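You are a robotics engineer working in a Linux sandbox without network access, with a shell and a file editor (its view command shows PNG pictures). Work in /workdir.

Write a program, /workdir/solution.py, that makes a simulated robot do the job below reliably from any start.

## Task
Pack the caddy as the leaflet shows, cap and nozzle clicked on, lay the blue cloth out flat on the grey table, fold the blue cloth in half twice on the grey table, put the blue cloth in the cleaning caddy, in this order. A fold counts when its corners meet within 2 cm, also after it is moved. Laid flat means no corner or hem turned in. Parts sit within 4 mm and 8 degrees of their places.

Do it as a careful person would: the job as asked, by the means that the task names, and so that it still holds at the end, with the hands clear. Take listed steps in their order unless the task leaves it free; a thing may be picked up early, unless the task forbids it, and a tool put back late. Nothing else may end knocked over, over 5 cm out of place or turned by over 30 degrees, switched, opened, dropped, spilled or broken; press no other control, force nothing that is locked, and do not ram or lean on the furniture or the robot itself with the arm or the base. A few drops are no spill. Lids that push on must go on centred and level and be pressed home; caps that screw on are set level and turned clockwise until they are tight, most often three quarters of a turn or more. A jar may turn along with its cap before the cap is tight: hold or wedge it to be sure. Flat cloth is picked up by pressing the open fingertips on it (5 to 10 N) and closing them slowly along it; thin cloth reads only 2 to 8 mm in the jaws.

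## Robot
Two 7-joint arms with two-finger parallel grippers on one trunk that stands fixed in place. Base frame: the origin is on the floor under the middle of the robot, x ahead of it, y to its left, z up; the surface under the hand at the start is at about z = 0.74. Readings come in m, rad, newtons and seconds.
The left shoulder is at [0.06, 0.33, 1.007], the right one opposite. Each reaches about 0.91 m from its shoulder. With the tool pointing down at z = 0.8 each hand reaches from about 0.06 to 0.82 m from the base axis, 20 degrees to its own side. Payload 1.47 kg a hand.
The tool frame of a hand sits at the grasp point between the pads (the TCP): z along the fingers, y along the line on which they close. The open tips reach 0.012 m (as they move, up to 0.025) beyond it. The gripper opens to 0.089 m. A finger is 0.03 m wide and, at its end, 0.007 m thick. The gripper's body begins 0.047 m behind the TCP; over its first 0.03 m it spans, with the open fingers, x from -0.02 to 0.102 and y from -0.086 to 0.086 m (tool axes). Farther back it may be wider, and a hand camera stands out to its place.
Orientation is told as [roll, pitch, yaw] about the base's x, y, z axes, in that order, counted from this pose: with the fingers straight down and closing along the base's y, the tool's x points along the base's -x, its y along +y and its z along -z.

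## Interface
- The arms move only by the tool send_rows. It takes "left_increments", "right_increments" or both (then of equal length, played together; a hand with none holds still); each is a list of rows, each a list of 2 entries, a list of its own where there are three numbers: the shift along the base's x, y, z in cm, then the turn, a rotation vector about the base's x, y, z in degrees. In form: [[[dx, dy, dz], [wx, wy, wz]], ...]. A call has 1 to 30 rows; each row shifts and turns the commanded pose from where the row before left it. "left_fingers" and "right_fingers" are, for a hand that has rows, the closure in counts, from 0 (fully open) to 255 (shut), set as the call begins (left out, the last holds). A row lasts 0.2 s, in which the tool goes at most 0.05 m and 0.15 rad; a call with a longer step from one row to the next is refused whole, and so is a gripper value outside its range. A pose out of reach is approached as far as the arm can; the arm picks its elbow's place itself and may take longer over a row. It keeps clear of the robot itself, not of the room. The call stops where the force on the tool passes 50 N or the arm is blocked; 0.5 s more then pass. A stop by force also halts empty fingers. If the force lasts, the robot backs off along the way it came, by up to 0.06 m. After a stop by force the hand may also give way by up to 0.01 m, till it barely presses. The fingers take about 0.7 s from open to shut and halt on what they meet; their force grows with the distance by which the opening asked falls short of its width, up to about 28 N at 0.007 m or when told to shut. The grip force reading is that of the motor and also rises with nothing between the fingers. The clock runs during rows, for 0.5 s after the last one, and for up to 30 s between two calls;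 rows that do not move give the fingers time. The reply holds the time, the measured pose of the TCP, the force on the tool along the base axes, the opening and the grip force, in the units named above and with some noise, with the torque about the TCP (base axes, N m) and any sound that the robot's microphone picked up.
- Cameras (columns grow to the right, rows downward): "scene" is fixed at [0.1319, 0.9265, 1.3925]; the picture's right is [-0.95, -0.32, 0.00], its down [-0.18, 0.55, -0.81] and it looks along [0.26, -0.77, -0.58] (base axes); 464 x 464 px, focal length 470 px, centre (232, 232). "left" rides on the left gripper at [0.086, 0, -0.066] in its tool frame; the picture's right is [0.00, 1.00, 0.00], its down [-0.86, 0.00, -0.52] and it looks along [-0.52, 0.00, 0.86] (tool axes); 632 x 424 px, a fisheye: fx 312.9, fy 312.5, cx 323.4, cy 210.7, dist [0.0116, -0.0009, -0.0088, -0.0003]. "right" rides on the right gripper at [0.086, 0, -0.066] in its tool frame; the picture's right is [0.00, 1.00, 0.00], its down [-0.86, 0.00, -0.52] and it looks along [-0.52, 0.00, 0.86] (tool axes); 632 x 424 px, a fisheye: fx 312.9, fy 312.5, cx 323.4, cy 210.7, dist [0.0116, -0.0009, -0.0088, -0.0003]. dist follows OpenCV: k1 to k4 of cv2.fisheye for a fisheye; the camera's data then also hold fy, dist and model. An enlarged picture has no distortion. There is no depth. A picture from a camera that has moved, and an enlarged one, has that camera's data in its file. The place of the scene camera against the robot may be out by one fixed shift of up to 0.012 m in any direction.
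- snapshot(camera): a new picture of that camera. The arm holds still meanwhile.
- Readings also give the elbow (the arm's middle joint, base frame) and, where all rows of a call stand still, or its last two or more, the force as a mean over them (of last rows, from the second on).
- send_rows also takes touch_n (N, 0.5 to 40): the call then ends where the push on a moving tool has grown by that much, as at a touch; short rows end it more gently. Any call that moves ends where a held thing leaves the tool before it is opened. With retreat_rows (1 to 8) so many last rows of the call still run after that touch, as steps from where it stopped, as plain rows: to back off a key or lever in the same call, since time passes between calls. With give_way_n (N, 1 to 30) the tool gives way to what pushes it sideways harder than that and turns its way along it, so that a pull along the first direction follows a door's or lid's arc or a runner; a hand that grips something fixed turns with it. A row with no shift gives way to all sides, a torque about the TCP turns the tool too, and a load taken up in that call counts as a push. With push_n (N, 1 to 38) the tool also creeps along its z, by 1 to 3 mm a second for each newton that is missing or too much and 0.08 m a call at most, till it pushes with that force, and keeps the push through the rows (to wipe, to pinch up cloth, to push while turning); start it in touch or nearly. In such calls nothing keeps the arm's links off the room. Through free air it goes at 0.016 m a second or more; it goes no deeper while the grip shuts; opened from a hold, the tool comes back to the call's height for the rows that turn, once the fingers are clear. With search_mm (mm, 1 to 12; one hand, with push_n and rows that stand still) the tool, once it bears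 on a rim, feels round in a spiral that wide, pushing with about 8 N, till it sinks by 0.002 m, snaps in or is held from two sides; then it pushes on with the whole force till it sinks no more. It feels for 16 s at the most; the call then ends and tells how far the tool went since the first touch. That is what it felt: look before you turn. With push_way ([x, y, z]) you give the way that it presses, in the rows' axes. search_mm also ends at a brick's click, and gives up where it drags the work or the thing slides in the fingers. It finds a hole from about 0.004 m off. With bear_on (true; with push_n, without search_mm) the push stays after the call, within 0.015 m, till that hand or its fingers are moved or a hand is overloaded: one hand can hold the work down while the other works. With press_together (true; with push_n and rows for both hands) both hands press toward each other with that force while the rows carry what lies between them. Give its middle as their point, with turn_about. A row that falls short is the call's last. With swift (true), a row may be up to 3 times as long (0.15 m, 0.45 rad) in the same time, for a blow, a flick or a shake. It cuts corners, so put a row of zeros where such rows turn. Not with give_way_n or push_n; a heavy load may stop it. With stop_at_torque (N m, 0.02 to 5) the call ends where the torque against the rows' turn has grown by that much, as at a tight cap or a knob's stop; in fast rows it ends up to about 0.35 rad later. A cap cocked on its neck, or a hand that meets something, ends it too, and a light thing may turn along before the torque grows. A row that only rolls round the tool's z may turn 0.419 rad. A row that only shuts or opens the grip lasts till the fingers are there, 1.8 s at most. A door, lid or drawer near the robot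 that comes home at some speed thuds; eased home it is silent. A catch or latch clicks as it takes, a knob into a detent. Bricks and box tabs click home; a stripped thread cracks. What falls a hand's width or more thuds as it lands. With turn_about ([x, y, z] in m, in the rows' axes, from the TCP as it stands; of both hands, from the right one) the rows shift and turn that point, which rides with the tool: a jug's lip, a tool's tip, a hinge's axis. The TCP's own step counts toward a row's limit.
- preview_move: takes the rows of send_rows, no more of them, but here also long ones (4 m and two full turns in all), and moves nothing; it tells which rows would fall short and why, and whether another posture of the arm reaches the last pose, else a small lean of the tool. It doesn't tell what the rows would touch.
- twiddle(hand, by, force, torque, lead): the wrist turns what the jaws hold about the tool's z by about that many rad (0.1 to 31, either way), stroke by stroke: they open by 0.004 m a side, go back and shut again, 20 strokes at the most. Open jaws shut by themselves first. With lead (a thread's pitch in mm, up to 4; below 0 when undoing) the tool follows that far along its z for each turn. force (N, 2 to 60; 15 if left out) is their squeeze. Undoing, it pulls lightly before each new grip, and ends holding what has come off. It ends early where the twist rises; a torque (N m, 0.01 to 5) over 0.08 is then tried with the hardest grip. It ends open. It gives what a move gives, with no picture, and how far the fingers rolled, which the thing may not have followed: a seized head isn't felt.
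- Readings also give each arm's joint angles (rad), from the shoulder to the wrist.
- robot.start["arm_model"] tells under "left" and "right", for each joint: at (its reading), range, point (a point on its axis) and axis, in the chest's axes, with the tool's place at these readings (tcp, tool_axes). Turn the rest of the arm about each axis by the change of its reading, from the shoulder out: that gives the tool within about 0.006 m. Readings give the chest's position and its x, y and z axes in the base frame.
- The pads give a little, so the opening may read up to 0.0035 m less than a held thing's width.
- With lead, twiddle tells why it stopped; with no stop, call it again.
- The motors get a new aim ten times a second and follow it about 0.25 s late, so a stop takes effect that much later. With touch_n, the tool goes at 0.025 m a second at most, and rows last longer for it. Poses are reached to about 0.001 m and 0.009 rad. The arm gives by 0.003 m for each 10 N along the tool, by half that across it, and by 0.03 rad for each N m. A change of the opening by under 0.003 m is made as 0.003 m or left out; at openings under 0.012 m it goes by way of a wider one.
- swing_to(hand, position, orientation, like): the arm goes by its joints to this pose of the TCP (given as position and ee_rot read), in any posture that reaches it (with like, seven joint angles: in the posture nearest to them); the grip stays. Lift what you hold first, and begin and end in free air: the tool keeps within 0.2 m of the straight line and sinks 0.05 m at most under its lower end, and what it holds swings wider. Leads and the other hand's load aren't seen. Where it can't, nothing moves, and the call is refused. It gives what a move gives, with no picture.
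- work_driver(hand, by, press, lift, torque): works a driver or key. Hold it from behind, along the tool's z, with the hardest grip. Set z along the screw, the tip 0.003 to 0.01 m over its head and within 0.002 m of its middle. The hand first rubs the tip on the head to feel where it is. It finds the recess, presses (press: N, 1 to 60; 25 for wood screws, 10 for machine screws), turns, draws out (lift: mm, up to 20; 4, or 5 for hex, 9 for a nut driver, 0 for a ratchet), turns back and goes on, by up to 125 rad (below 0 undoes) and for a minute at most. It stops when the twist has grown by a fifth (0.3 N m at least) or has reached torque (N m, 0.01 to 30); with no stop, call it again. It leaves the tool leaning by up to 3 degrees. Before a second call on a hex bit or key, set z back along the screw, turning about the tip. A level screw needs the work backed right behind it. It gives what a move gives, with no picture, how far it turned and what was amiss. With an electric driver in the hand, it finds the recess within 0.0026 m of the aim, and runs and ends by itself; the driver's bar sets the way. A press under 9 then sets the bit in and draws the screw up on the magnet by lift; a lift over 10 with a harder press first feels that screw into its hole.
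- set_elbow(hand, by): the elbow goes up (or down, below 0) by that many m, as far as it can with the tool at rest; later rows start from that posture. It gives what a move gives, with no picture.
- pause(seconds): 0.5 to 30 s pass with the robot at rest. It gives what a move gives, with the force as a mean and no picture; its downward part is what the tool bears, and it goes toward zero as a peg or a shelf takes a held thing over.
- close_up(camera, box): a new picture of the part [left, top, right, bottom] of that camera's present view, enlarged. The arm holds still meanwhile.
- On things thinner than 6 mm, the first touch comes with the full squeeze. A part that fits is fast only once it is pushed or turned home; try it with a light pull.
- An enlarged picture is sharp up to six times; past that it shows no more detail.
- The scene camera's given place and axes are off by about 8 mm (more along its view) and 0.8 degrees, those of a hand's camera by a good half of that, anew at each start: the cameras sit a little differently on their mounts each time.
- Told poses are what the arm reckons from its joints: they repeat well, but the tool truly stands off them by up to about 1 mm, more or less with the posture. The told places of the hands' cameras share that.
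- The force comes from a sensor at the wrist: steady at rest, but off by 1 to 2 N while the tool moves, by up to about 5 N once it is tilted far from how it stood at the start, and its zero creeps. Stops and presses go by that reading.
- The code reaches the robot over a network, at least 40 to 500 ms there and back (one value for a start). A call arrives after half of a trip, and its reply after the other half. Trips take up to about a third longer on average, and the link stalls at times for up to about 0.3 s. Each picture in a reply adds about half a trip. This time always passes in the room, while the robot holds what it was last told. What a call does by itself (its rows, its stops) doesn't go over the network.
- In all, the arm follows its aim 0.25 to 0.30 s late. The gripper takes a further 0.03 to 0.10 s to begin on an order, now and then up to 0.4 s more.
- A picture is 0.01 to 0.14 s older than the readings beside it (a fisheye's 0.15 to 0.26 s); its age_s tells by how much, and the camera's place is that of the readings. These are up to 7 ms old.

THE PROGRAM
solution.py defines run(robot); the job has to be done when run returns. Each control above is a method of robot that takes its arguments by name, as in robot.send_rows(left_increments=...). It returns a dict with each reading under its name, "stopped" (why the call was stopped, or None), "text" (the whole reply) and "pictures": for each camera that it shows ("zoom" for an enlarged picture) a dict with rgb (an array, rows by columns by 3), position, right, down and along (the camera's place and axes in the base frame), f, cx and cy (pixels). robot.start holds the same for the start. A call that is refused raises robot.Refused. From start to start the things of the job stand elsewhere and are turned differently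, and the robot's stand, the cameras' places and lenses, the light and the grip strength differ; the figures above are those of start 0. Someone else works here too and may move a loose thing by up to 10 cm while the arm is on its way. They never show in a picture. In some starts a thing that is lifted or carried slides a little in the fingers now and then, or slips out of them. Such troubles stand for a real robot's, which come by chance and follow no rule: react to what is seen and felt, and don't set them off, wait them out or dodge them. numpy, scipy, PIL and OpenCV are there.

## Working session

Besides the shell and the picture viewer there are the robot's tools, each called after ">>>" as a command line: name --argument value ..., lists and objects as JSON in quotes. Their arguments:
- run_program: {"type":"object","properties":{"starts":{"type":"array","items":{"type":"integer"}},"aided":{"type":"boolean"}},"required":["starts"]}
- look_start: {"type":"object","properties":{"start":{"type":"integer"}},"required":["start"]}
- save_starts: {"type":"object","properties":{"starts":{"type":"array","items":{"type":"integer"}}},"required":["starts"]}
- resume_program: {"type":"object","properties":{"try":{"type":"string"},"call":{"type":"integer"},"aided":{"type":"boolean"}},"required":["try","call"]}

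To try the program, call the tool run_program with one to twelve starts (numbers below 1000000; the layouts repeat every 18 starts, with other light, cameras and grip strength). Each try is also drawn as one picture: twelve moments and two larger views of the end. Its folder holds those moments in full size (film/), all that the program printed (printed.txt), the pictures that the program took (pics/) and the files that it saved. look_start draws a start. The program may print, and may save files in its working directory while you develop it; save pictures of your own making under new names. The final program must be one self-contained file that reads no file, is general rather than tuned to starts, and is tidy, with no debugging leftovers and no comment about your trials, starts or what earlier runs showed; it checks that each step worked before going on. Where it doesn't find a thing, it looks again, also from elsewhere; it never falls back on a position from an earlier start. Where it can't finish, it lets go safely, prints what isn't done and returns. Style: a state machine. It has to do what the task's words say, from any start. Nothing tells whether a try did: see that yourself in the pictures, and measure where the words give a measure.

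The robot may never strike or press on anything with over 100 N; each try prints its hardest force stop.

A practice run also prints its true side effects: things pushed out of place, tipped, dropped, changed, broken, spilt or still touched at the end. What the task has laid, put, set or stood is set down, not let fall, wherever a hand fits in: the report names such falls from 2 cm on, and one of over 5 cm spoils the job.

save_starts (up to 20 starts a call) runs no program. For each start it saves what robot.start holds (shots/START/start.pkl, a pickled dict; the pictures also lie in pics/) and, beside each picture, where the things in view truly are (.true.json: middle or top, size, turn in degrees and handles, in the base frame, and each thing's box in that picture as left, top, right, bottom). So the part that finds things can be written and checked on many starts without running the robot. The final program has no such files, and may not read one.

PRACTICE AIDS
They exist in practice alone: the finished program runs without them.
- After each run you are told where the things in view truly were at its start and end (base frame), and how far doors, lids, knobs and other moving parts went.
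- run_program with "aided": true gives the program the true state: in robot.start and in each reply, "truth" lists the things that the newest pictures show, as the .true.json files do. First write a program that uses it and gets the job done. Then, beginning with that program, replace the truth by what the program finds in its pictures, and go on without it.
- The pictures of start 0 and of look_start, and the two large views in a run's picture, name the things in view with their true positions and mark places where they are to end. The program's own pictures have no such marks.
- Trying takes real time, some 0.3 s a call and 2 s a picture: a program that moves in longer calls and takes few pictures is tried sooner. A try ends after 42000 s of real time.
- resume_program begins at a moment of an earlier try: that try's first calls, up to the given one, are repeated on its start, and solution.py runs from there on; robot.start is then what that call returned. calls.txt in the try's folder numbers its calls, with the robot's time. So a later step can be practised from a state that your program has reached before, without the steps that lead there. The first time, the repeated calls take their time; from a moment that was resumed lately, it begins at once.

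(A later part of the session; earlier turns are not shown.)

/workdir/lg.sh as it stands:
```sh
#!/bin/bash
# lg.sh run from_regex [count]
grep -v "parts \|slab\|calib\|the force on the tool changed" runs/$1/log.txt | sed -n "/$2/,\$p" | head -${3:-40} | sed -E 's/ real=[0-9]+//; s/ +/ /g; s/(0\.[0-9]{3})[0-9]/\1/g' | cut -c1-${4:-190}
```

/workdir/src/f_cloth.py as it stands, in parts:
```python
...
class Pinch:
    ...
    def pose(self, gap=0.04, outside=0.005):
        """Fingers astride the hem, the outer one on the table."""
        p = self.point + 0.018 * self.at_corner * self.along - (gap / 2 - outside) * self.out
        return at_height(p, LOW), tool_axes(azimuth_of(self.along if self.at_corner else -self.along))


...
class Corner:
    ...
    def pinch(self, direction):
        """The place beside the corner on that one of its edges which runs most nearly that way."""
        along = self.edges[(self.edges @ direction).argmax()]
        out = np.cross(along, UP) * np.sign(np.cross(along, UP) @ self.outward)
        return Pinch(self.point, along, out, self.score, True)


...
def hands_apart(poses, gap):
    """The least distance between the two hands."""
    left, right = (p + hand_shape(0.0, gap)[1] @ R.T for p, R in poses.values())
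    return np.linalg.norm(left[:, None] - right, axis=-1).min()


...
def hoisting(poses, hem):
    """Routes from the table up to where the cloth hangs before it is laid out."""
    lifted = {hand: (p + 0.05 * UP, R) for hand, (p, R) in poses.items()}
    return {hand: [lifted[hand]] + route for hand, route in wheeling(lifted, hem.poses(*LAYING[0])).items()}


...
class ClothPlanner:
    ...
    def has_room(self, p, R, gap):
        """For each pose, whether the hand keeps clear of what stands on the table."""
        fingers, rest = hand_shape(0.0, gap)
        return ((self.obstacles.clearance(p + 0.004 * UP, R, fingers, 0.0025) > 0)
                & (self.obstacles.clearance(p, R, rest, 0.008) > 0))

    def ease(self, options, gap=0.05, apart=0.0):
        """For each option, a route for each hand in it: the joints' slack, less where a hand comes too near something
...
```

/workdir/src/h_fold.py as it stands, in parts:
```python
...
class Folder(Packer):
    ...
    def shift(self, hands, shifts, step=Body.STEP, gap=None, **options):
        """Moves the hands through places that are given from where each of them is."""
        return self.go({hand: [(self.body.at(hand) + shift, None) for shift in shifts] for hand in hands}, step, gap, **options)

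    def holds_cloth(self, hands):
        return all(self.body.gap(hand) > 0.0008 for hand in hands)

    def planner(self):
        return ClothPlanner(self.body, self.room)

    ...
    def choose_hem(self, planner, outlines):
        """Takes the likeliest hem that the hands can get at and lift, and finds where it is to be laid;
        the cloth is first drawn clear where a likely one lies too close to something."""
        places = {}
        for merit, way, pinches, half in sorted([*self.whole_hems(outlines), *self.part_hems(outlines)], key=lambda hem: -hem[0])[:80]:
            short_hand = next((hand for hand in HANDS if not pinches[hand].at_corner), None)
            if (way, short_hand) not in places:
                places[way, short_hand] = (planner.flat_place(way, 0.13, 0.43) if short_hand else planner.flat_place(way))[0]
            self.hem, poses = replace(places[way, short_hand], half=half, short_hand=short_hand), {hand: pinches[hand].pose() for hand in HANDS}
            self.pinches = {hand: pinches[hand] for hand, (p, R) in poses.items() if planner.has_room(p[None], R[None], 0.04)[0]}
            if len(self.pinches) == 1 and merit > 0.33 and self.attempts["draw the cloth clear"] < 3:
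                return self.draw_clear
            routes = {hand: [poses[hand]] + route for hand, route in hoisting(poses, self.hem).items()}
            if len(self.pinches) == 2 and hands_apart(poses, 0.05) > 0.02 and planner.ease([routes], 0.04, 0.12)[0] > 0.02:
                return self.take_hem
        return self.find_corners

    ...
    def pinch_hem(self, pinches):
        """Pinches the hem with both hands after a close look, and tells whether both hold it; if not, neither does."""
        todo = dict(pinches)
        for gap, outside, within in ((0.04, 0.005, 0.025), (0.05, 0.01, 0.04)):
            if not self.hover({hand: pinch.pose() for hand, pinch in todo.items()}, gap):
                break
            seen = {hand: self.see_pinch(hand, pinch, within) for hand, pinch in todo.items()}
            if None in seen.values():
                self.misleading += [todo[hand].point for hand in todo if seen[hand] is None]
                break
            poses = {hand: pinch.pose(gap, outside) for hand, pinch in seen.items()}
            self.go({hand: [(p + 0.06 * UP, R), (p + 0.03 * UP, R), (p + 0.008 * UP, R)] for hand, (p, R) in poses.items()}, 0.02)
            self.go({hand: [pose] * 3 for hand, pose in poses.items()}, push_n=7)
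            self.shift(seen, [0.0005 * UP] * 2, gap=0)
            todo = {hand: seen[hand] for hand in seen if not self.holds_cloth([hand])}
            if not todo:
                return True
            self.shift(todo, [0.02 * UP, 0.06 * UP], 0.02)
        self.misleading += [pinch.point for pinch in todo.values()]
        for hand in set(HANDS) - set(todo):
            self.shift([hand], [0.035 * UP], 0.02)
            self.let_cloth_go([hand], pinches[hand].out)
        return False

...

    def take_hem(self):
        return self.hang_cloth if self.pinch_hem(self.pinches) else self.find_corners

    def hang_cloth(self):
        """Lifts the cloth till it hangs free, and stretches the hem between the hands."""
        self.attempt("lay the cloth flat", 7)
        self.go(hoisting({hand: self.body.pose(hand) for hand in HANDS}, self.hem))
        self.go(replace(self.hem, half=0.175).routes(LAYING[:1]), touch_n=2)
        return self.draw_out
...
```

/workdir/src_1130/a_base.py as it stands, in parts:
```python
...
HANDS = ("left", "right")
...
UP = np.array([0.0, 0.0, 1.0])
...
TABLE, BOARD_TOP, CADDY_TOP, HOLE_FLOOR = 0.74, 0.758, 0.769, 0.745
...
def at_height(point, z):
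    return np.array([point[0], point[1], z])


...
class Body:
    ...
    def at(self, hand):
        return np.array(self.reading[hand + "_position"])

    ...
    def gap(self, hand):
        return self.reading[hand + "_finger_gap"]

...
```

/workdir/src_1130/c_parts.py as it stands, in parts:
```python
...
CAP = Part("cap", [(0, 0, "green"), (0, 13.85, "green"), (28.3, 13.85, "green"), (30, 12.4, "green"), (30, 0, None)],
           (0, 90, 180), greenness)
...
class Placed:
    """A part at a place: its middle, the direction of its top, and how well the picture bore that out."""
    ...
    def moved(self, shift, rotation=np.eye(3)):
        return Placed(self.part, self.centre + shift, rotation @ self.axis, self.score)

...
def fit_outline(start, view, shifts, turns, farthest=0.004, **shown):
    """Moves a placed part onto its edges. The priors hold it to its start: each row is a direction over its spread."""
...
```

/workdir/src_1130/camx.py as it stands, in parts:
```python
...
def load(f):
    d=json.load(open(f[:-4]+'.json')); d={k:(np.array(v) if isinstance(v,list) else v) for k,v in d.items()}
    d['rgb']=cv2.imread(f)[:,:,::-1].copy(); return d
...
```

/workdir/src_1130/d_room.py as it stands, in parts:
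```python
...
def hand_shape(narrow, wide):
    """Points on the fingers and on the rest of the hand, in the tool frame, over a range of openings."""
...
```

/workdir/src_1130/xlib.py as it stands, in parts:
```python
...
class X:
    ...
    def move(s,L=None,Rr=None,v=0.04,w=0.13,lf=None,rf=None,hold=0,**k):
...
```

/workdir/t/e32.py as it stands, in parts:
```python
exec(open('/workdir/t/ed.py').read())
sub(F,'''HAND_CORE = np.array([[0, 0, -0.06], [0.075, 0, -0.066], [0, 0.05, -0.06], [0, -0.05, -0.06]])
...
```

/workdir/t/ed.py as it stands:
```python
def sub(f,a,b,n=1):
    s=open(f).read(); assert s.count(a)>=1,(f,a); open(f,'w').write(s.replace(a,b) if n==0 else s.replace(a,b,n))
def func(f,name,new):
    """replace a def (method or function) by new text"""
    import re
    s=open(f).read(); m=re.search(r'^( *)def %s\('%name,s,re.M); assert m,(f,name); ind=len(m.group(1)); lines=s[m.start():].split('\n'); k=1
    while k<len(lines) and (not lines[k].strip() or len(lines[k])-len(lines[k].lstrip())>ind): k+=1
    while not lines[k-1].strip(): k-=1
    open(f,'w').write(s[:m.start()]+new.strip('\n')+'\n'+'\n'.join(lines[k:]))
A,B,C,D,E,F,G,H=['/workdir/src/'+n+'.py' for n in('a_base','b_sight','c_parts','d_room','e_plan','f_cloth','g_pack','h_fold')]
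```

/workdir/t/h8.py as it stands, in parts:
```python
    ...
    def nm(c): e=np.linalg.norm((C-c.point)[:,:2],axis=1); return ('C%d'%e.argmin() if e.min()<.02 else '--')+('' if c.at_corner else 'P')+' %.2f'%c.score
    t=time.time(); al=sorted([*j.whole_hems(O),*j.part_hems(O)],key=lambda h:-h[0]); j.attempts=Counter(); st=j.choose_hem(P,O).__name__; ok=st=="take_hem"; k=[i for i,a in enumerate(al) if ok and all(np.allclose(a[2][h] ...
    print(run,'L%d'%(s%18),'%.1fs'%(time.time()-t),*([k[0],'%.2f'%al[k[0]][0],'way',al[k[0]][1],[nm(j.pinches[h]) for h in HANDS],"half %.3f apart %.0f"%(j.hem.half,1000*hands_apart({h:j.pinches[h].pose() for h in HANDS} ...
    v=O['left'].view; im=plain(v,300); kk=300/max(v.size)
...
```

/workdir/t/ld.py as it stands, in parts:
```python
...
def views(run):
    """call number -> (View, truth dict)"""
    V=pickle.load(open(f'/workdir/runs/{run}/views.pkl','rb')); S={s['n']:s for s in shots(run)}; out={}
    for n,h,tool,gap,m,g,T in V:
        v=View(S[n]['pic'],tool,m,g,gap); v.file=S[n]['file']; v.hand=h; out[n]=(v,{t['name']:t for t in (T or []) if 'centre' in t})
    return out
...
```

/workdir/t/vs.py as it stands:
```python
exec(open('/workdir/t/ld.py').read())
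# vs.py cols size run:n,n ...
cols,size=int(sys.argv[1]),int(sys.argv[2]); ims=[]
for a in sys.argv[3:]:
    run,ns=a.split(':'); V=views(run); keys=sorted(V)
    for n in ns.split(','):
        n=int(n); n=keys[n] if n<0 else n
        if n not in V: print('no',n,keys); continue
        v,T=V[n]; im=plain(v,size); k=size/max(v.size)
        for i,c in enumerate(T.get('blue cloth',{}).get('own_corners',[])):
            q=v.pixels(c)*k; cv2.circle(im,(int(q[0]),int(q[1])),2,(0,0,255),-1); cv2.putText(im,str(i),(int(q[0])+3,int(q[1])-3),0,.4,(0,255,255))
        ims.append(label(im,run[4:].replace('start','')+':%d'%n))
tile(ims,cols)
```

```bash
cd /workdir; cat > t/e33.py <<'EOF'
exec(open('/workdir/t/ed.py').read())
func(F,'hands_apart','''def hands_apart(poses):
    """The least distance between the two hands while they pinch."""
    left, right = (p + hand_shape(0.0, 0.05)[1] @ R.T for p, R in poses.values())
    return np.linalg.norm(left[:, None] - right, axis=-1).min()


def holding_poses(pinches):
    """The hands' poses once both have pinched; and the hand, if the places are so close that one is needed,
    that goes first and draws its corner back to make room."""
    poses, first = {hand: pinches[hand].pose() for hand in HANDS}, "right" if pinches["right"].at_corner else "left"
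    if hands_apart(poses) > 0.04:
        return poses, None
    p, R = poses[first]
    return poses | {first: (p - 0.04 * pinches[first].along + 0.03 * UP, R)}, first
''')
sub(H,'''            self.hem, poses = replace(places[way, short_hand], half=half, short_hand=short_hand), {hand: pinches[hand].pose() for hand in HANDS}
            self.pinches = {hand: pinches[hand] for hand, (p, R) in poses.items() if planner.has_room(p[None], R[None], 0.04)[0]}
            if len(self.pinches) == 1 and merit > 0.33 and self.attempts["draw the cloth clear"] < 3:
                return self.draw_clear
            routes = {hand: [poses[hand]] + route for hand, route in hoisting(poses, self.hem).items()}
            if len(self.pinches) == 2 and hands_apart(poses, 0.05) > 0.02 and planner.ease([routes], 0.04, 0.12)[0] > 0.02:
''','''            self.hem = replace(places[way, short_hand], half=half, short_hand=short_hand)
            self.pinches = {hand: pinch for hand, pinch in pinches.items() if planner.has_room(*map(np.array, zip(pinch.pose())), 0.04)[0]}
            if len(self.pinches) == 1 and merit > 0.33 and self.attempts["draw the cloth clear"] < 3:
                return self.draw_clear
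            poses, _ = holding_poses(pinches)
            routes = {hand: [pinches[hand].pose()] + route for hand, route in hoisting(poses, self.hem).items()}
            if hands_apart(poses) > 0.025 and planner.ease([routes], 0.04, 0.11)[0] > 0.02:
''')
func(H,'holds_cloth','''    def holds_cloth(self, hands):
        return all(0.0008 < self.body.gap(hand) < 0.016 for hand in hands)
''')
sub(H,'''        """Pinches the hem with both hands after a close look, and tells whether both hold it; if not, neither does."""
        todo = dict(pinches)
''','''        """Pinches those places after a close look, and tells whether all are then held; if not, none is."""
        todo = {hand: pinch for hand, pinch in pinches.items() if not self.holds_cloth([hand])}
''')
sub(H,'''        for hand in set(HANDS) - set(todo):
            self.shift([hand], [0.035 * UP], 0.02)
''','''        for hand in set(pinches) - set(todo):
            self.body.move(hand, at_height(self.body.at(hand), 0.803), step=0.02)
''')
func(H,'take_hem','''    def take_hem(self):
        poses, first = holding_poses(self.pinches)
        if first is not None:
            if not self.pinch_hem({first: self.pinches[first]}):
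                return self.find_corners
            self.shift([first], [poses[first][0] - self.pinches[first].pose()[0]], 0.02)
        return self.hang_cloth if self.pinch_hem(self.pinches) else self.find_corners
''')
EOF
python t/e33.py; sed -i 's/hands_apart({h:j.pinches\[h\].pose() for h in HANDS},.05)),/hands_apart(holding_poses(j.pinches)[0])),holding_poses(j.pinches)[1],/' t/h8.py
python t/h8.py 030_start0:121 030_start1:158 030_start2:167 030_start3:129 030_start4:148 030_start6:145 030_start11:146 030_start12:143 $(for s in 18 22 23 24 28 31 32; do echo 025_start$s:14; done); for s in 0 2 3 5 6 8 11 12; do grep -h "FIND_CORNERS" runs/030_start$s/log.txt | cut -c1-140 | sed "s/^/$s /"; done
```

```text
030_start0 L0 1.9s 0 0.41 way 1 ['--P 0.70', 'C2 0.50'] half 0.088 apart 36 right [ 0.43 -0.03] | top 0.41 1 ['--P 0.70', 'C2 0.50']
030_start1 L1 1.9s draw_clear ['left'] | top 0.45 1 ['--P 0.61', 'C2 0.79']
030_start2 L2 2.0s 0 0.39 way 1 ['--P 0.55', 'C2 0.49'] half 0.096 apart 50 right [0.43 0.01] | top 0.39 1 ['--P 0.55', 'C2 0.49']
030_start3 L3 1.7s 0 0.40 way 1 ['--P 0.36', 'C2 0.83'] half 0.084 apart 49 right [ 0.43 -0.  ] | top 0.40 1 ['--P 0.36', 'C2 0.83']
030_start4 L4 1.8s 0 0.28 way 1 ['--P 0.70', 'C2 0.15'] half 0.080 apart 32 right [0.43 0.09] | top 0.28 1 ['--P 0.70', 'C2 0.15']
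030_start6 L6 1.9s 0 0.41 way 1 ['--P 0.43', 'C2 0.76'] half 0.088 apart 38 right [0.43 0.  ] | top 0.41 1 ['--P 0.43', 'C2 0.76']
030_start11 L11 1.8s 0 0.45 way 1 ['--P 0.70', 'C2 0.70'] half 0.088 apart 43 right [0.43 0.  ] | top 0.45 1 ['--P 0.70', 'C2 0.70']
030_start12 L12 1.6s 0 0.37 way 1 ['--P 0.64', 'C2 0.78'] half 0.096 apart 34 right [0.43 0.  ] | top 0.37 1 ['--P 0.64', 'C2 0.78']
025_start18 L0 1.6s 0 0.39 way 1 ['--P 0.74', 'C2 0.36'] half 0.088 apart 37 right [ 0.43 -0.03] | top 0.39 1 ['--P 0.74', 'C2 0.36']
025_start22 L4 1.7s 0 0.28 way 1 ['--P 0.67', 'C2 0.17'] half 0.080 apart 32 right [0.43 0.09] | top 0.28 1 ['--P 0.67', 'C2 0.17']
025_start23 L5 1.9s 0 0.76 way 1 ['C3 0.62', 'C2 0.85'] half 0.135 apart 49 None [0.46 0.06] | top 0.76 1 ['C3 0.62', 'C2 0.85']
025_start24 L6 1.7s 0 0.41 way 1 ['--P 0.50', 'C2 0.72'] half 0.084 apart 30 right [0.43 0.  ] | top 0.41 1 ['--P 0.50', 'C2 0.72']
025_start28 L10 1.8s 0 0.56 way 1 ['C3 0.53', 'C2 0.73'] half 0.135 apart 41 right [0.46 0.  ] | top 0.56 1 ['C3 0.53', 'C2 0.73']
025_start31 L13 1.8s 0 0.80 way 1 ['C3 0.89', 'C2 0.64'] half 0.135 apart 43 None [0.45 0.04] | top 0.80 1 ['C3 0.89', 'C2 0.64']
025_start32 L14 1.7s 0 0.70 way 1 ['C3 0.59', 'C2 0.79'] half 0.135 apart 67 None [0.46 0.1 ] | top 0.70 1 ['C3 0.59', 'C2 0.79']
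0 #116 t=277 real=1359 FIND_CORNERS gaps 88.7 88.4 apart 965 open 0.24 top 73 C [[474, 104, 1], [386, -2, 1], [390, -120, 1], [540, 32, 4]]
0 #141 t=329 real=1797 FIND_CORNERS gaps 88.7 88.7 apart 395 open 0.44 top 52 C [[589, 167, 17], [335, -59, 4], [590, -225, 1], [505, 14, 1]]
0 #175 t=397 real=2268 FIND_CORNERS gaps 88.7 88.7 apart 409 open 0.49 top 21 MISS 34 17 [ 9 33  0] [ 14 -10  -2]
0 #202 t=450 real=2719 FIND_CORNERS gaps 88.7 88.7 apart 399 open 0.51 top 19 MISS 41 36 [41  4  0] [-36   3  -2]
0 #213 t=477 real=2837 FIND_CORNERS gaps 88.7 0.0 apart 411 open 0.51 top 17 MISS 38 35 [38  2  0] [-35   6  -2]
2 #162 t=393 real=1719 FIND_CORNERS gaps 88.3 88.8 apart 643 open 0.24 top 72 C [[472, 76, 1], [383, -19, 1], [402, -145, 1], [524, 34, 1]]
2 #189 t=454 real=2152 FIND_CORNERS gaps 88.8 88.3 apart 427 open 0.43 top 48 C [[596, 257, 1], [351, 35, 2], [606, -142, 1], [553, 88, 4]]
2 #206 t=485 real=2352 FIND_CORNERS gaps 88.8 50.4 apart 409 open 0.36 top 49 C [[586, 181, 1], [487, -123, 2], [667, -125, 16], [655, -3, 2]]
2 #209 t=490 real=2373 FIND_CORNERS gaps 88.8 88.3 apart 300 open 0.36 top 49 C [[586, 181, 1], [487, -123, 2], [667, -126, 16], [655, -3, 2]]
3 #124 t=303 real=1369 FIND_CORNERS gaps 88.8 88.8 apart 1055 open 0.25 top 67 C [[404, 68, 1], [307, 9, 1], [276, -135, 1], [471, -32, 1]]
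3 #141 t=341 real=1714 FIND_CORNERS gaps 88.8 50.1 apart 301 open 0.25 top 64 C [[417, -77, 1], [341, -135, 1], [248, -134, 6], [473, -214, 12
3 #144 t=344 real=1729 FIND_CORNERS gaps 88.8 88.8 apart 299 open 0.25 top 64 C [[417, -77, 1], [341, -135, 1], [247, -134, 6], [473, -214, 12
3 #161 t=386 real=2039 FIND_CORNERS gaps 50.1 88.8 apart 309 open 0.29 top 65 C [[347, -128, 20], [408, 6, 1], [299, -178, 21], [430, -48, 6]]
3 #164 t=389 real=2064 FIND_CORNERS gaps 88.8 88.8 apart 301 open 0.30 top 45 C [[350, -130, 2], [408, 6, 1], [300, -177, 21], [430, -48, 6]]
5 #100 t=238 real=1111 FIND_CORNERS gaps 88.8 88.8 apart 563 open 0.26 top 65 C [[491, 197, 1], [421, 100, 1], [368, -42, 1], [555, 110, 2]]
6 #140 t=363 real=1607 FIND_CORNERS gaps 88.3 88.8 apart 1294 open 0.25 top 70 C [[434, 34, 1], [351, -59, 1], [374, -185, 1], [496, -16, 1]]
6 #167 t=419 real=2004 FIND_CORNERS gaps 88.8 88.8 apart 456 open 0.36 top 45 C [[618, 206, 1], [451, 83, 4], [579, -195, 1], [523, 58, 1]]
8 #137 t=338 real=1518 FIND_CORNERS gaps 88.7 88.7 apart 1229 open 0.28 top 72 C [[477, 78, 1], [372, 5, 1], [369, -109, 1], [568, 27, 6]]
8 #145 t=362 real=1617 FIND_CORNERS gaps 0.0 88.7 apart 903 open 0.28 top 72 C [[477, 78, 1], [372, 5, 1], [369, -109, 1], [568, 27, 6]]
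8 #163 t=399 real=1831 FIND_CORNERS gaps 88.7 88.7 apart 397 open 0.96 top 17 C [[314, 215, 1], [286, -132, 1], [635, -141, 1], [633, 209, 2]]
11 #141 t=300 real=1344 FIND_CORNERS gaps 88.8 88.8 apart 1164 open 0.25 top 71 C [[395, 85, 1], [307, 3, 1], [332, -136, 1], [456, 43, 1]]
11 #168 t=351 real=1825 FIND_CORNERS gaps 88.8 88.8 apart 483 open 0.41 top 34 C [[602, 204, 1], [450, 83, 1], [596, -197, 1], [402, 21, 1]]
11 #188 t=390 real=2130 FIND_CORNERS gaps 88.8 88.8 apart 437 open 0.43 top 47 C [[303, 149, 1], [330, -90, 1], [635, -119, 15], [302, -160, 1]
11 #205 t=420 real=2346 FIND_CORNERS gaps 88.8 50.5 apart 364 open 0.23 top 57 C [[180, 32, -33], [203, -74, 2], [190, -152, -109], [280, -145,
11 #208 t=424 real=2382 FIND_CORNERS gaps 88.8 88.3 apart 300 open 0.23 top 57 C [[179, 32, -33], [203, -74, 2], [190, -152, -109], [280, -145,
12 #138 t=297 real=1345 FIND_CORNERS gaps 88.8 88.3 apart 886 open 0.26 top 78 C [[510, 71, 1], [452, -34, 1], [469, -177, 1], [566, 43, 7]]
12 #167 t=372 real=2009 FIND_CORNERS gaps 88.8 88.8 apart 340 open 0.32 top 61 C [[532, -107, 1], [624, -144, 29], [304, -181, 4], [642, -230, 
12 #172 t=375 real=2036 FIND_CORNERS gaps 88.8 88.8 apart 300 open 0.32 top 61 C [[532, -107, 1], [624, -144, 29], [304, -181, 4], [642, -230, 
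12 #177 t=381 real=2062 FIND_CORNERS gaps 88.8 88.8 apart 299 open 0.32 top 61 C [[532, -107, 1], [624, -144, 29], [304, -181, 4], [642, -230, 
12 #181 t=381 real=2084 FIND_CORNERS gaps 88.8 88.8 apart 299 open 0.32 top 61 C [[532, -107, 1], [624, -144, 29], [304, -181, 4], [642, -230, 
12 #185 t=381 real=2106 FIND_CORNERS gaps 88.8 88.8 apart 299 open 0.32 top 61 C [[532, -107, 1], [624, -144, 29], [304, -181, 4], [642, -230, 
```

```bash
cd /workdir; grep -n "NEXT_PART\|SEAT_PART" runs/030_start13/log.txt | tail -4 | cut -c1-120; ./lg.sh 030_start13 "^#8[0-9] .*CARRY_PART cap" 26 170; echo; ./lg.sh 030_start2 "^#[0-9]* .*REACH_FOR_PART nozzle" 44 190; python t/vs.py 4 450 030_start13:95,99,100 030_start2:120
```

```text
58:#61 t=152.4 real=683 NEXT_PART brush | l [ 0.3636 -0.3559  0.8708] gap 88.7
71:#70 t=180.7 real=814 SEAT_PART blower | l [ 0.3327 -0.2878  0.896 ] gap 43.2
76:#76 t=190.8 real=865 NEXT_PART blower | l [ 0.3335 -0.2871  0.863 ] gap 88.4
89:#87 t=224.3 real=965 SEAT_PART cap | r [ 0.3797 -0.4311  0.9604] gap 27.9
#85 t=218.0 CARRY_PART cap | r [0.445 0.303 0.794] gap 27.9
#86 t=224.3 AIM_PART cap | r [ 0.379 -0.431 0.960] gap 27.9
 held nominal cap s1.00 [ 0.382 -0.441 0.939] t0.3 ERR[ 0.4 -0.2 0.2] T0 | fit cap s0.78 [ 0.382 -0.441 0.939] t0.3 ERR[ 0.6 -0.6 0.1] T0 d_tool [ 0.2 -0.1 0.3] dang 0.0
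 seat True caddy s0.91 base spray s1.00 [ 0.391 -0.477 0.797] t0.5 ERR[ 0.6 0.1 -0.2] T0
#87 t=224.3 SEAT_PART cap | r [ 0.379 -0.431 0.960] gap 27.9
 down 1.8 F [-1. 0.1 0.9]
 #90 send_rows TEXT heard: snap
 press 37 {} z 0.853 F [-8.8 -1.1 28.8] gap 27.9 True [0.394, -0.478, 0.843]
 press 2 {} z 0.854 F [-0.2 0. 1.1] gap 27.9 True [0.392, -0.478, 0.843]
#93 t=236.0 CHECK_SEAT cap | r [ 0.379 -0.433 0.918] gap 47.9
#95 t=237.4 REACH_FOR_PART cap | r [ 0.379 -0.433 0.918 ] gap 88.7
 plan NO PLAN
 see None
#98 t=240.4 FIND_PART cap | r [ 0.392 -0.421 0.937] gap 88.7
 change_posture right [ 0.380 -0.400 1.0194] [-0.297 -0.967 0. 2.822 0.222 0.777 -0.417]
#104 t=252.4 REACH_FOR_PART cap | r [ 0.46 -0.580 1.0586] gap 88.7
 plan NO PLAN
 see cap s0.00 [ 0.383 -0.557 0.753] t90.0 ERR[ -7.2 -80.1 -89.2] T0
 plan NO PLAN
#107 t=261.1 REACH_FOR_PART cap | l [0.249 0.64 1.0199] gap 88.4
 plan NO PLAN
 see None
#110 t=266.2 FIND_PART cap | l [0.249 0.639 1.0199] gap 88.4
#116 t=282.1 REACH_FOR_PART cap | l [0.249 0.64 1.02 ] gap 88.4
 plan right g75/19 0.84: az330 ln-14 c0.26 o47 > az60 ln75 c0.27 o47 FINAL
 see None

#96 t=221.2 REACH_FOR_PART nozzle | r [ 0.488 -0.582 0.848] gap 88.8
 plan NO PLAN
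 see nozzle s0.84 [0.334 0.322 0.763] t100.0 ERR[ 0.4 -0.9 -0.1] T101
 plan left g-45/13 1.30: az251 ln55 c0.56 o34 > az75 ln-44 c0.17 o34 FINAL
#99 t=235.1 REACH_FOR_PART nozzle | l [0.342 0.340 0.888] gap 88.3
 plan left g-45/13 1.30: az251 ln55 c0.56 o34 > az75 ln-44 c0.17 o34 FINAL
 change_posture left [0.352 0.374 1.0198] [-0.559 -0.063 -0.052 2.114 0.534 1.897 -2.552]
 see nozzle s0.94 [0.334 0.321 0.763] t100.0 ERR[ 0.1 -1.2 -0.1] T101
 plan left g-45/13 1.12: az251 ln54 c0.56 o34 > az75 ln-44 c0.17 o34 FINAL
#103 t=244.0 GRASP_PART nozzle | l [0.351 0.374 0.823] gap 88.3
#106 t=250.4 CARRY_PART nozzle | l [0.334 0.323 0.785] gap 14.7
 #107 send_rows TEXT left hand out of reach, approached as far as the arm can: row 17 (row 17: the arm is stretched; short by 0.032 m and 0.105 rad)
 NOT ARRIVED left [ 2.4 317. -56.4] q [ 0.845 1.236 0.518 0.433 -0.061 1.941 -2.801] want [nan nan nan nan nan nan nan]
 #108 send_rows TEXT left hand out of reach, approached as far as the arm can: row 1 (row 1: the arm is stretched; short by 0.009 m and 0.0 rad)
 change_posture left [ 0.329 -0.212 0.896] [ 0.848 1.22 0.515 0.414 -0.051 1.97 -2.793]
#110 t=266.0 AIM_PART nozzle | l [ 0.366 -0.381 0.927] gap 14.5
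 held nominal nozzle s1.00 [ 0.361 -0.402 0.929] t0.5 ERR[ 0.1 -0.1 -0.3] T1 | fit nozzle s0.25 [ 0.361 -0.402 0.931 ] t0.5 ERR[ 0.1 -0.2 1. ] T1 d_tool [-1. 0. -0.9] dang 0.0
#111 t=266.0 SEAT_PART nozzle | l [ 0.366 -0.381 0.927] gap 14.5
 down 9.5 F [0.5 0.4 0.8]
 press 37 {} z 0.851 F [-2.5 3. 23.7] gap 14.5 False [0.348, -0.458, 0.854]
 press 2 {} z 0.851 F [-0.4 -1.8 11.2] gap 14.5 False [0.349, -0.456, 0.854]
 #116 send_rows STOP stopped in row 6 (left hand): the arm was blocked; the commanded pose is now the measured one
 press 37 {} z 0.850 F [0. 1.2 2.8] gap 14.5 False [0.349, -0.459, 0.854]
#118 t=278.1 CHECK_SEAT nozzle | l [ 0.369 -0.386 0.903 ] gap 34.7
#120 t=279.4 REACH_FOR_PART nozzle | l [ 0.369 -0.386 0.903] gap 88.3
 plan right g100/32 2.59: az75 ln97 c0.78 o33 > az75 ln100 c0.97 o33 FINAL
 see None
#125 t=294.8 FIND_PART nozzle | l [0.250 0.639 1.0188] gap 88.3
#127 t=301.9 REACH_FOR_PART nozzle | l [0.250 0.639 1.0188] gap 88.3
 plan NO PLAN
 see None
#130 t=308.0 FIND_PART nozzle | l [0.250 0.639 1.0188] gap 88.3
#132 t=313.1 REACH_FOR_PART nozzle | l [0.250 0.639 1.0188] gap 88.3
 plan left g100/0 2.08: az29 ln0 c0.10 o34 > az240 ln0 c0.00 o34 @0.64,0.00
 see None
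#136 t=323.6 FIND_PART nozzle | l [0.751 0.399 0.832] gap 88.3
#146 t=345.9 REACH_FOR_PART nozzle | l [0.300 0.47 1.0592] gap 88.3
 plan left g-45/13 1.61: az210 ln55 c0.87 o34 > az75 ln-44 c0.17 o34 FINAL
 see None
#151 t=367.8 FIND_PART nozzle | l [0.275 0.696 0.807] gap 88.3
#162 t=392.9 REACH_FOR_PART nozzle | l [0.3 0.000 1.0596] gap 88.3
GIVEUP dev limit {'reach the spray': 1, 'pick up the spray': 1, 'carry the spray': 1, 'seat the spray': 1, 'find the brush': 1, 'reach the brush': 1, 'pick up the brush': 1, 'carry the brush
#162 t=393 AFTER_PACKING gaps 88.3 88.8 apart 643 open 0.24 top 72 C [[472, 76, 1], [383, -19, 1], [402, -145, 1], [524, 34, 1]]
#162 t=393 FIND_CORNERS gaps 88.3 88.8 apart 643 open 0.24 top 72 C [[472, 76, 1], [383, -19, 1], [402, -145, 1], [524, 34, 1]]
no 99 [9, 10, 13, 26, 31, 33, 39, 41, 44, 45, 47, 50, 55, 61, 63, 65, 70, 76, 78, 82, 87, 95, 97, 98, 102, 104, 106, 107, 109, 110, 112, 114, 116, 118, 119, 121, 123, 125, 128, 130, 132, 134, 136, 138, 140, 142, 144, 145, 146, 147, 149, 150, 159, 160, 162, 163, 170, 171, 175, 176, 178, 185, 190, 191, 197, 198, 202, 219]
no 100 [9, 10, 13, 26, 31, 33, 39, 41, 44, 45, 47, 50, 55, 61, 63, 65, 70, 76, 78, 82, 87, 95, 97, 98, 102, 104, 106, 107, 109, 110, 112, 114, 116, 118, 119, 121, 123, 125, 128, 130, 132, 134, 136, 138, 140, 142, 144, 145, 146, 147, 149, 150, 159, 160, 162, 163, 170, 171, 175, 176, 178, 185, 190, 191, 197, 198, 202, 219]
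```

```bash
cd /workdir; cat src/c_parts.py | sed -n 1,400p | grep -n "def \|^class " ; sed -n '/^def fit_outline/,/^def /p' src/c_parts.py;  sed -n '/^def shows_shoulder/,/^def /p' src/c_parts.py; sed -n '/^SPRAY/,/^PARTS/p' src/c_parts.py
```

```text
5:class Part:
8:    def __init__(self, name, profile, tilts, edge_image, fair_fit=0.42):
15:    def radius_at(self, height):
18:    def rise(self, axis):
24:def redness(view, inside):
28:def greenness(view, inside):
32:def blackness(view, inside):
39:def lack_of_blue(view, inside):
59:class Placed:
66:    def at(self, height):
70:    def tilt(self):
73:    def rings(self, count=20):
79:    def moved(self, shift, rotation=np.eye(3)):
82:    def stencil(self, eye, to_pixels, shape):
92:    def cover(self, view):
95:    def outline(self, view, floor=0.0, hidden=False):
123:def resting(part, tilt, azimuth, support, view, point):
130:def ways_to_rest(part, supports):
135:def match_shapes(part, view, evidence, seed, supports):
141:    def to_cells(points):
164:def in_work_area(point):
170:def spot(part, view, room, near=None):
192:def merit(placed):
197:def sightings(parts, view, room, near=None):
208:def ruled_out(placed, view, seen):
219:def settle(placed, view, plane=np.eye(3), step=0.0):
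239:def fit_outline(start, view, shifts, turns, farthest=0.004, **shown):
256:def fit_resting(start, view):
261:def by_edges(expected, view):
271:def shows_shoulder(bottle, view):
277:def open_end_shows(cap, view):
290:def propped_up(placed, view, room):
301:def pin_down(matches, view, room):
324:class Slab:
327:    def __init__(self, top, colour, outline, pockets=(), holes=(), pegs=()):
342:    def corners(left, near, right, far):
353:class Laid:
360:    def place(self, own):
363:    def own(self, point):
367:def wood_image(view):
371:def spot_slab(slab, view, room):
def fit_outline(start, view, shifts, turns, farthest=0.004, **shown):
    """Moves a placed part onto its edges. The priors hold it to its start: each row is a direction over its spread."""
    placed, image = start, start.part.edge_image(view, start.cover(view))
    for reach in np.geomspace(farthest, 0.0009, 5 if farthest > 0.002 else 3):
        reach = max(reach, 2.5 * view.grain(start.centre))
        points, normals = placed.outline(view, **shown)
        if len(points) < 12:
            return replace(start, score=0.0)
        leans = np.cross(placed.axis, turns)
        prior_rows = np.r_[np.c_[shifts, 0 * shifts], np.c_[0 * leans, leans], np.eye(6) * np.repeat([30, 1], 3)]
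        prior_misses = np.r_[shifts @ (start.centre - placed.centre), turns @ (start.axis - placed.axis), [0] * 6]
        equations = edge_equations(view, image, points, normals, placed.centre, reach, 0.03)
        step, met = robust_solution(*equations, reach / 6, prior_rows, prior_misses)
        placed = replace(placed.moved(step[:3], turn(step[3:])), score=met)
    return placed


def fit_resting(start, view):
def shows_shoulder(bottle, view):
    """Whether the picture has the bottle's colour where its shoulder should be."""
    ring = bottle.at(0.076) + 0.85 * bottle.part.radius_at(0.076) * SPOKES
    return np.mean(view.sample(view.coloured(bottle.part.colours[0]), ring) > 0.5) > 0.25


def open_end_shows(cap, view):
SPRAY = Part("spray", [(0, 0, "green"), (0, 16, "green"), (2, 18, "green"), (37, 18, "white"), (70.5, 18.3, "green"),
                       (77, 18.3, "green"), (83, 13.5, "green"), (83, 11, "white"), (94.5, 11, "white"),
                       (94.5, 6.8, "white"), (107, 6.8, "white"), (107, 0, None)], (0, 90), greenness)
BLOWER = Part("blower", [(0, 0, "red"), (0, 17.3, "red"), (2.5, 20.3, "red"), (28, 20.3, "red"), (40, 25.2, "red"),
                         (60, 25.2, "red"), (66, 22.5, "red"), (82, 9.4, "red"), (85, 9.4, "red"), (85, 3.8, None),
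                         (95, 3.8, None), (95, 0, None)], (0, 82.6), redness)
CAP = Part("cap", [(0, 0, "green"), (0, 13.85, "green"), (28.3, 13.85, "green"), (30, 12.4, "green"), (30, 0, None)],
           (0, 90, 180), greenness)
NOZZLE = Part("nozzle", [(0, 0, "dark"), (0, 7.15, "dark"), (15, 7.15, "dark"), (45.8, 2, "dark"), (45.8, 0, None)],
              (100, 0), blackness, 0.55)
BRUSH = Part("brush", [(0, 0, None), (0, 8, None), (15, 8, "yellow"), (66, 8, None), (83, 8, "dark"),
                       (106, 12.1, "dark"), (114, 5.6, "dark"), (114, 0, None)], (0, 88), lack_of_blue)
PARTS = (SPRAY, BRUSH, BLOWER, CAP, NOZZLE)
```

```bash
cd /workdir; python t/vs.py 4 400 030_start13:95,97,98,104 030_start2:110,120,124,125; cat > t/q1.py <<'EOF'
exec(open('/workdir/t/ld.py').read())
for run,n,name in (('030_start13',95,'spray cap'),('030_start13',97,'spray cap')):
    v,T=views(run)[n]; p=Placed(CAP,np.array([.392,-.478,.843]),UP)
    for sh in (0,.002):
        s=fit_outline(p.moved(np.array([sh,0,0])),v,np.eye(3)/.003,np.eye(3)[:2]/.02,floor=CADDY_TOP+.003); print(n,s.score,s.centre,T.get(name,{}).get('centre'))
EOF
python t/q1.py; python - <<'EOF'
import pickle
for c in pickle.load(open('/workdir/runs/030_start2/calls.pkl','rb'))[108:118]:
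    r=c[3]
    if 'left_position' in r: print(c[0],c[1],{k:v for k,v in c[2].items() if 'incr' not in k},r['left_position'],r['left_ee_rot'],r['left_force'],r['left_joint angles'],[t['centre'] for t in r.get('truth',[]) if t['name'] in('air blower','blower nozzle')])
EOF
```

```text
no 110 [9, 10, 13, 18, 24, 26, 29, 34, 40, 42, 45, 51, 53, 59, 61, 63, 66, 67, 69, 79, 84, 86, 94, 96, 99, 103, 111, 120, 124, 125, 127, 129, 130, 132, 135, 136, 138, 140, 142, 144, 146, 150, 151, 154, 156, 158, 160, 162, 164, 165, 166, 167, 169, 175, 177, 186, 188, 189, 191, 192, 193, 194, 196, 202, 204, 208, 209, 211, 212, 213, 214, 216, 217, 226, 227, 229, 230, 237, 238, 242, 243, 245, 252, 257, 258, 264, 265, 271, 272, 276, 290]
95 0.21739129722118378 [ 0.3911 -0.4773  0.8425] [0.391, -0.477, 0.843]
95 0.22552929818630219 [ 0.3912 -0.4774  0.842 ] [0.391, -0.477, 0.843]
97 0.18840579688549042 [ 0.3911 -0.4775  0.8429] [0.391, -0.477, 0.843]
97 0.1899055540561676 [ 0.3913 -0.4775  0.8428] [0.391, -0.477, 0.843]
109 send_rows {} [0.313, -0.3853, 0.9204] [0.588, -0.445, 3.1] [0.4, 0.3, -0.1] [1.038, 0.881, 0.07, 1.063, 0.724, 0.974, 0.817] [[0.351, -0.446, 0.792], [0.292, -0.392, 0.917]]
110 send_rows {} [0.3668, -0.3811, 0.9277] [0.012, -0.789, -1.843] [0.6, -0.1, -0.2] [1.1, 0.787, -0.052, 1.255, 0.935, 0.695, 1.756] [[0.351, -0.446, 0.792], [0.361, -0.402, 0.93]]
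112 send_rows {} [0.3561, -0.426, 0.864] [0.008, -0.785, -1.834] [0.7, 0.2, -0.2] [1.134, 1.033, -0.037, 1.011, 0.913, 0.653, 1.812] [[0.351, -0.446, 0.792], [0.351, -0.447, 0.866]]
113 send_rows {'touch_n': 3} [0.3557, -0.4269, 0.8605] [0.008, -0.785, -1.834] [0.5, 0.4, 0.8] [1.134, 1.038, -0.033, 1.009, 0.915, 0.648, 1.81] [[0.351, -0.446, 0.793], [0.35, -0.448, 0.863]]
114 send_rows {'push_n': 37, 'push_way': [0, 0, -1]} [0.3559, -0.4315, 0.8514] [0.028, -0.822, -1.859] [-2.5, 3.0, 23.7] [1.114, 1.07, 0.01, 0.993, 0.944, 0.616, 1.742] [[0.351, -0.447, 0.79], [0.348, -0.458, 0.854]]
115 send_rows {'push_n': 2, 'push_way': [0, 0, -1]} [0.3561, -0.4296, 0.8514] [0.016, -0.81, -1.848] [-0.4, -1.8, 11.2] [1.117, 1.065, 0.0, 0.997, 0.932, 0.627, 1.765] [[0.352, -0.446, 0.791], [0.349, -0.456, 0.854]]
116 send_rows {'push_n': 37, 'push_way': [0, 0, -1]} [0.3567, -0.4332, 0.8501] [0.031, -0.838, -1.866] [0.0, 1.2, 2.8] [1.101, 1.077, 0.035, 0.988, 0.948, 0.606, 1.721] [[0.352, -0.448, 0.79], [0.349, -0.459, 0.854]]
117 send_rows {'left_fingers': 156} [0.3562, -0.4336, 0.8488] [0.033, -0.838, -1.868] [0.3, 0.3, 0.2] [1.101, 1.08, 0.035, 0.988, 0.949, 0.602, 1.717] [[0.351, -0.446, 0.792], [0.347, -0.453, 0.858]]
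118 send_rows {} [0.3692, -0.386, 0.903] [0.033, -0.838, -1.866] [0.5, 0.0, -0.1] [1.037, 0.829, 0.051, 1.267, 0.981, 0.618, 1.644] [[0.351, -0.446, 0.792], [0.347, -0.453, 0.858]]
```

View /workdir/v/a.png

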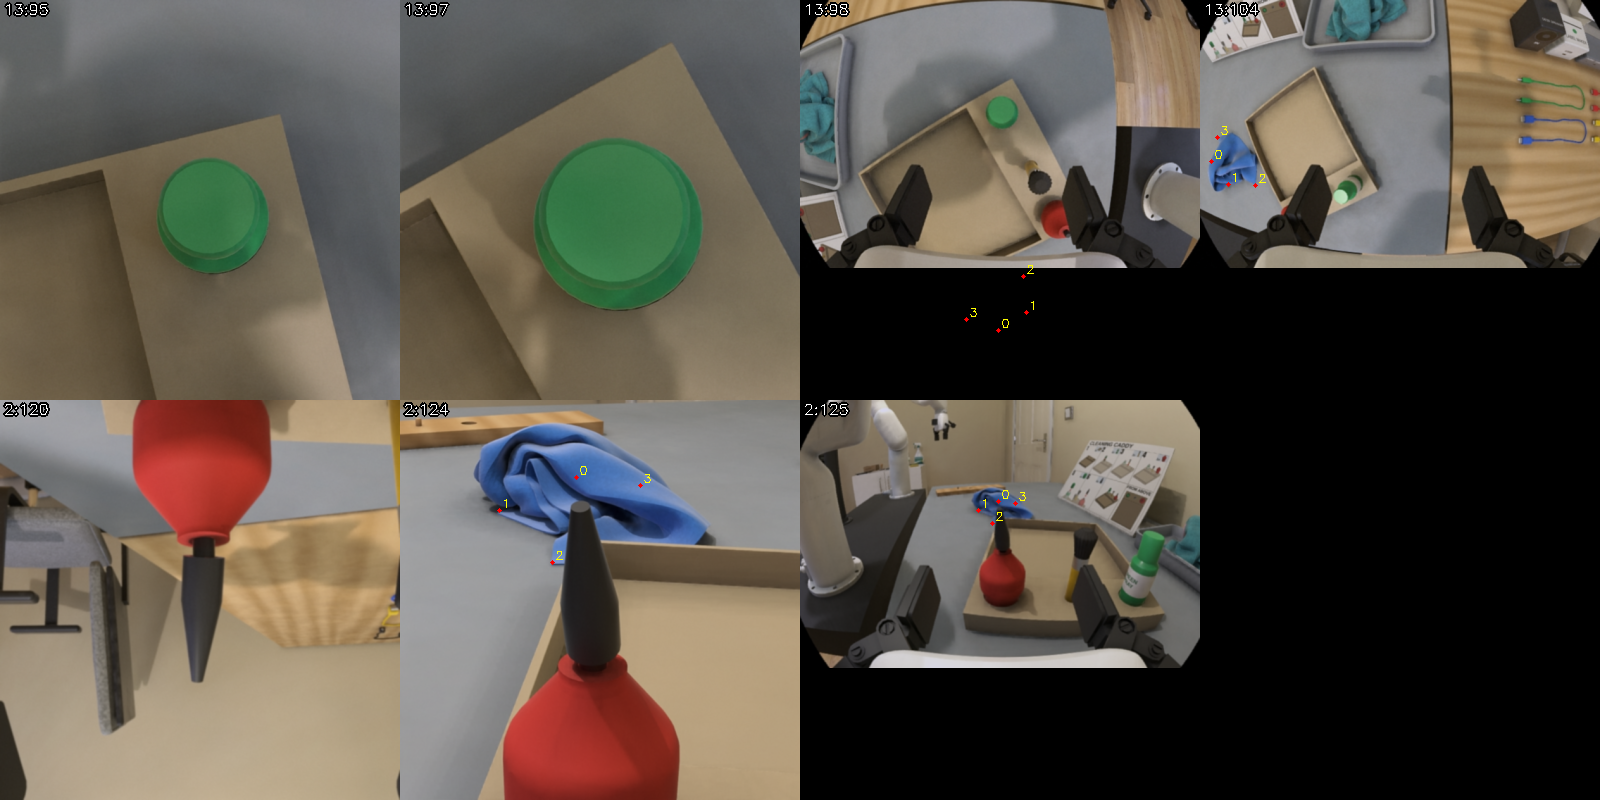

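```bash
cd /workdir; for d in runs/023_* runs/030_*; do [ -f $d/log.txt ] && awk -v d=${d#runs/} '/plan /{pl=$2" "$3" "$10" "$11} /held nominal nozzle/{h=$0; sub(/\| fit.*/,"",h); sub(/.*ERR/,"",h)} /SEAT_PART nozzle/{on=1; printf "\n%s %s held%s",d,pl,h} /CHECK_SEAT|FIND_SEAT/{on=0} on&&/down/{printf " down %s",$2} on&&/press/{z=$0; sub(/.*z /,"",z); split(z,a," "); printf " |p%s z%s %s",$2,a[1],($0~/True/?"T":"F")} /PRESS_HOME nozzle/{printf " PH"}' $d/log.txt; done | sed 's/  */ /g' | cut -c1-200
```

```text
023_start1 right g100/16 az74 ln99 held[ 0.4 -0.3 -0.6] T1 down 10.8 |psend_rows z#129 F |p36 z0.8404 T |psend_rows z#130 F |p2 z0.8403 T |psend_rows z#131 F |psend_rows z#132 F
023_start10 left g95/16 az269 ln94 held[-0.3 0.1 -0.9] T1 down 7.1 |p36 z0.8478 F |p37 z0.8435 T |p2 z0.8436 T
023_start15 right g95/16 az45 ln94 held[0.4 0.3 0.1] T1 down 10.2 |p36 z0.8510 F
023_start16 right g95/16 az120 ln95 held[-0.6 0.1 1.2] T2 down 9.9 |p36 z0.8489 F |p37 z0.8399 T |p2 z0.8415 T
023_start4 left g95/16 az225 ln95 held[-0.4 0.6 -1.5] T1 down 11.3 |psend_rows z#151 F |p36 z0.8471 F |psend_rows z#152 F |p37 z0.8466 F |psend_rows z#153 F |p2 z0.8468 F |psend_rows z#154 F |psend_ro
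023_start8 right g95/16 az74 ln94 held[0.1 1.7 2.4] T1 down 10.1 |p36 z0.8526 F
023_start8 right g95/16 az74 ln94 held[1.3 2.1 2.2] T1 down 1.5 |p37 z0.8361 F |p2 z0.8381 F
023_start8 right g100/16 az75 ln99 held[0.4 1.1 1.9] T0 down -1.7
023_start8 right g100/16 az75 ln99 held[ 0.8 -0.4 0.8] T0 down -2.5
023_start8 right g100/16 az75 ln99 held[1. 0.5 1.3] T0 down 16.8 |p36 z0.8317 F |p37 z0.8233 F |p2 z0.8286 F PH
023_start9 left g90/16 az239 ln89 held[ 0.2 -0.6 -1.8] T0 down 9.0 |p36 z0.8329 T |p2 z0.8351 T
030_start0 right g-45/13 az59 ln-45 held[-0.1 0.5 -0.7] T2 down 9.4 |p37 z0.8445 T |p2 z0.8445 T
030_start1 right g-45/13 az315 ln-45 held[ 0.4 -0.8 1.1] T0 down 13.1 |p37 z0.8469 F |p2 z0.8458 F |p37 z0.8383 T |p2 z0.8390 T
030_start11 right g-45/13 az284 ln-44 held[ 0.5 0.1 -0. ] T1 down 10.0 |p37 z0.8464 T |p2 z0.8463 T
030_start12 right g-45/13 az74 ln-44 held[-0.7 -0.3 -1. ] T1 down 8.7 |p37 z0.8434 T |p2 z0.8443 T
030_start16 right g-45/13 az30 ln-44 held[0.4 0.4 0.5] T0 down 9.9 |p37 z0.8438 T |p2 z0.8439 T
030_start2 left g-45/13 az75 ln-44 held[ 0.1 -0.1 -0.3] T1 down 9.5 |p37 z0.8514 F |p2 z0.8514 F |p37 z0.8501 F
030_start3 right g-45/13 az44 ln-45 held[ 0.4 0.4 -0.1] T1 down 10.9 |p37 z0.8503 T |p2 z0.8507 T
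030_start4 right g-45/13 az60 ln-44 held[ 0.1 -0.8 0.5] T1 down 10.8 |p37 z0.8459 T |p2 z0.8457 T |p2 z0.8458 T
030_start5 left g-45/13 az59 ln-44 held[-0.4 0.2 0.3] T1 down 9.8 |p37 z0.8491 F |p2 z0.8496 F |p37 z0.8435 T |p2 z0.8434 T
030_start6 right g-45/13 az285 ln-44 held[-0.5 -0.9 1.2] T1 down 10.0 |p37 z0.8447 T |p2 z0.8445 T
030_start8 right g-45/13 az299 ln-44 held[-0.3 1.6 0.2] T2 down 8.6 |p37 z0.8439 T |p2 z0.8442 T |p2 z0.8453 T
```

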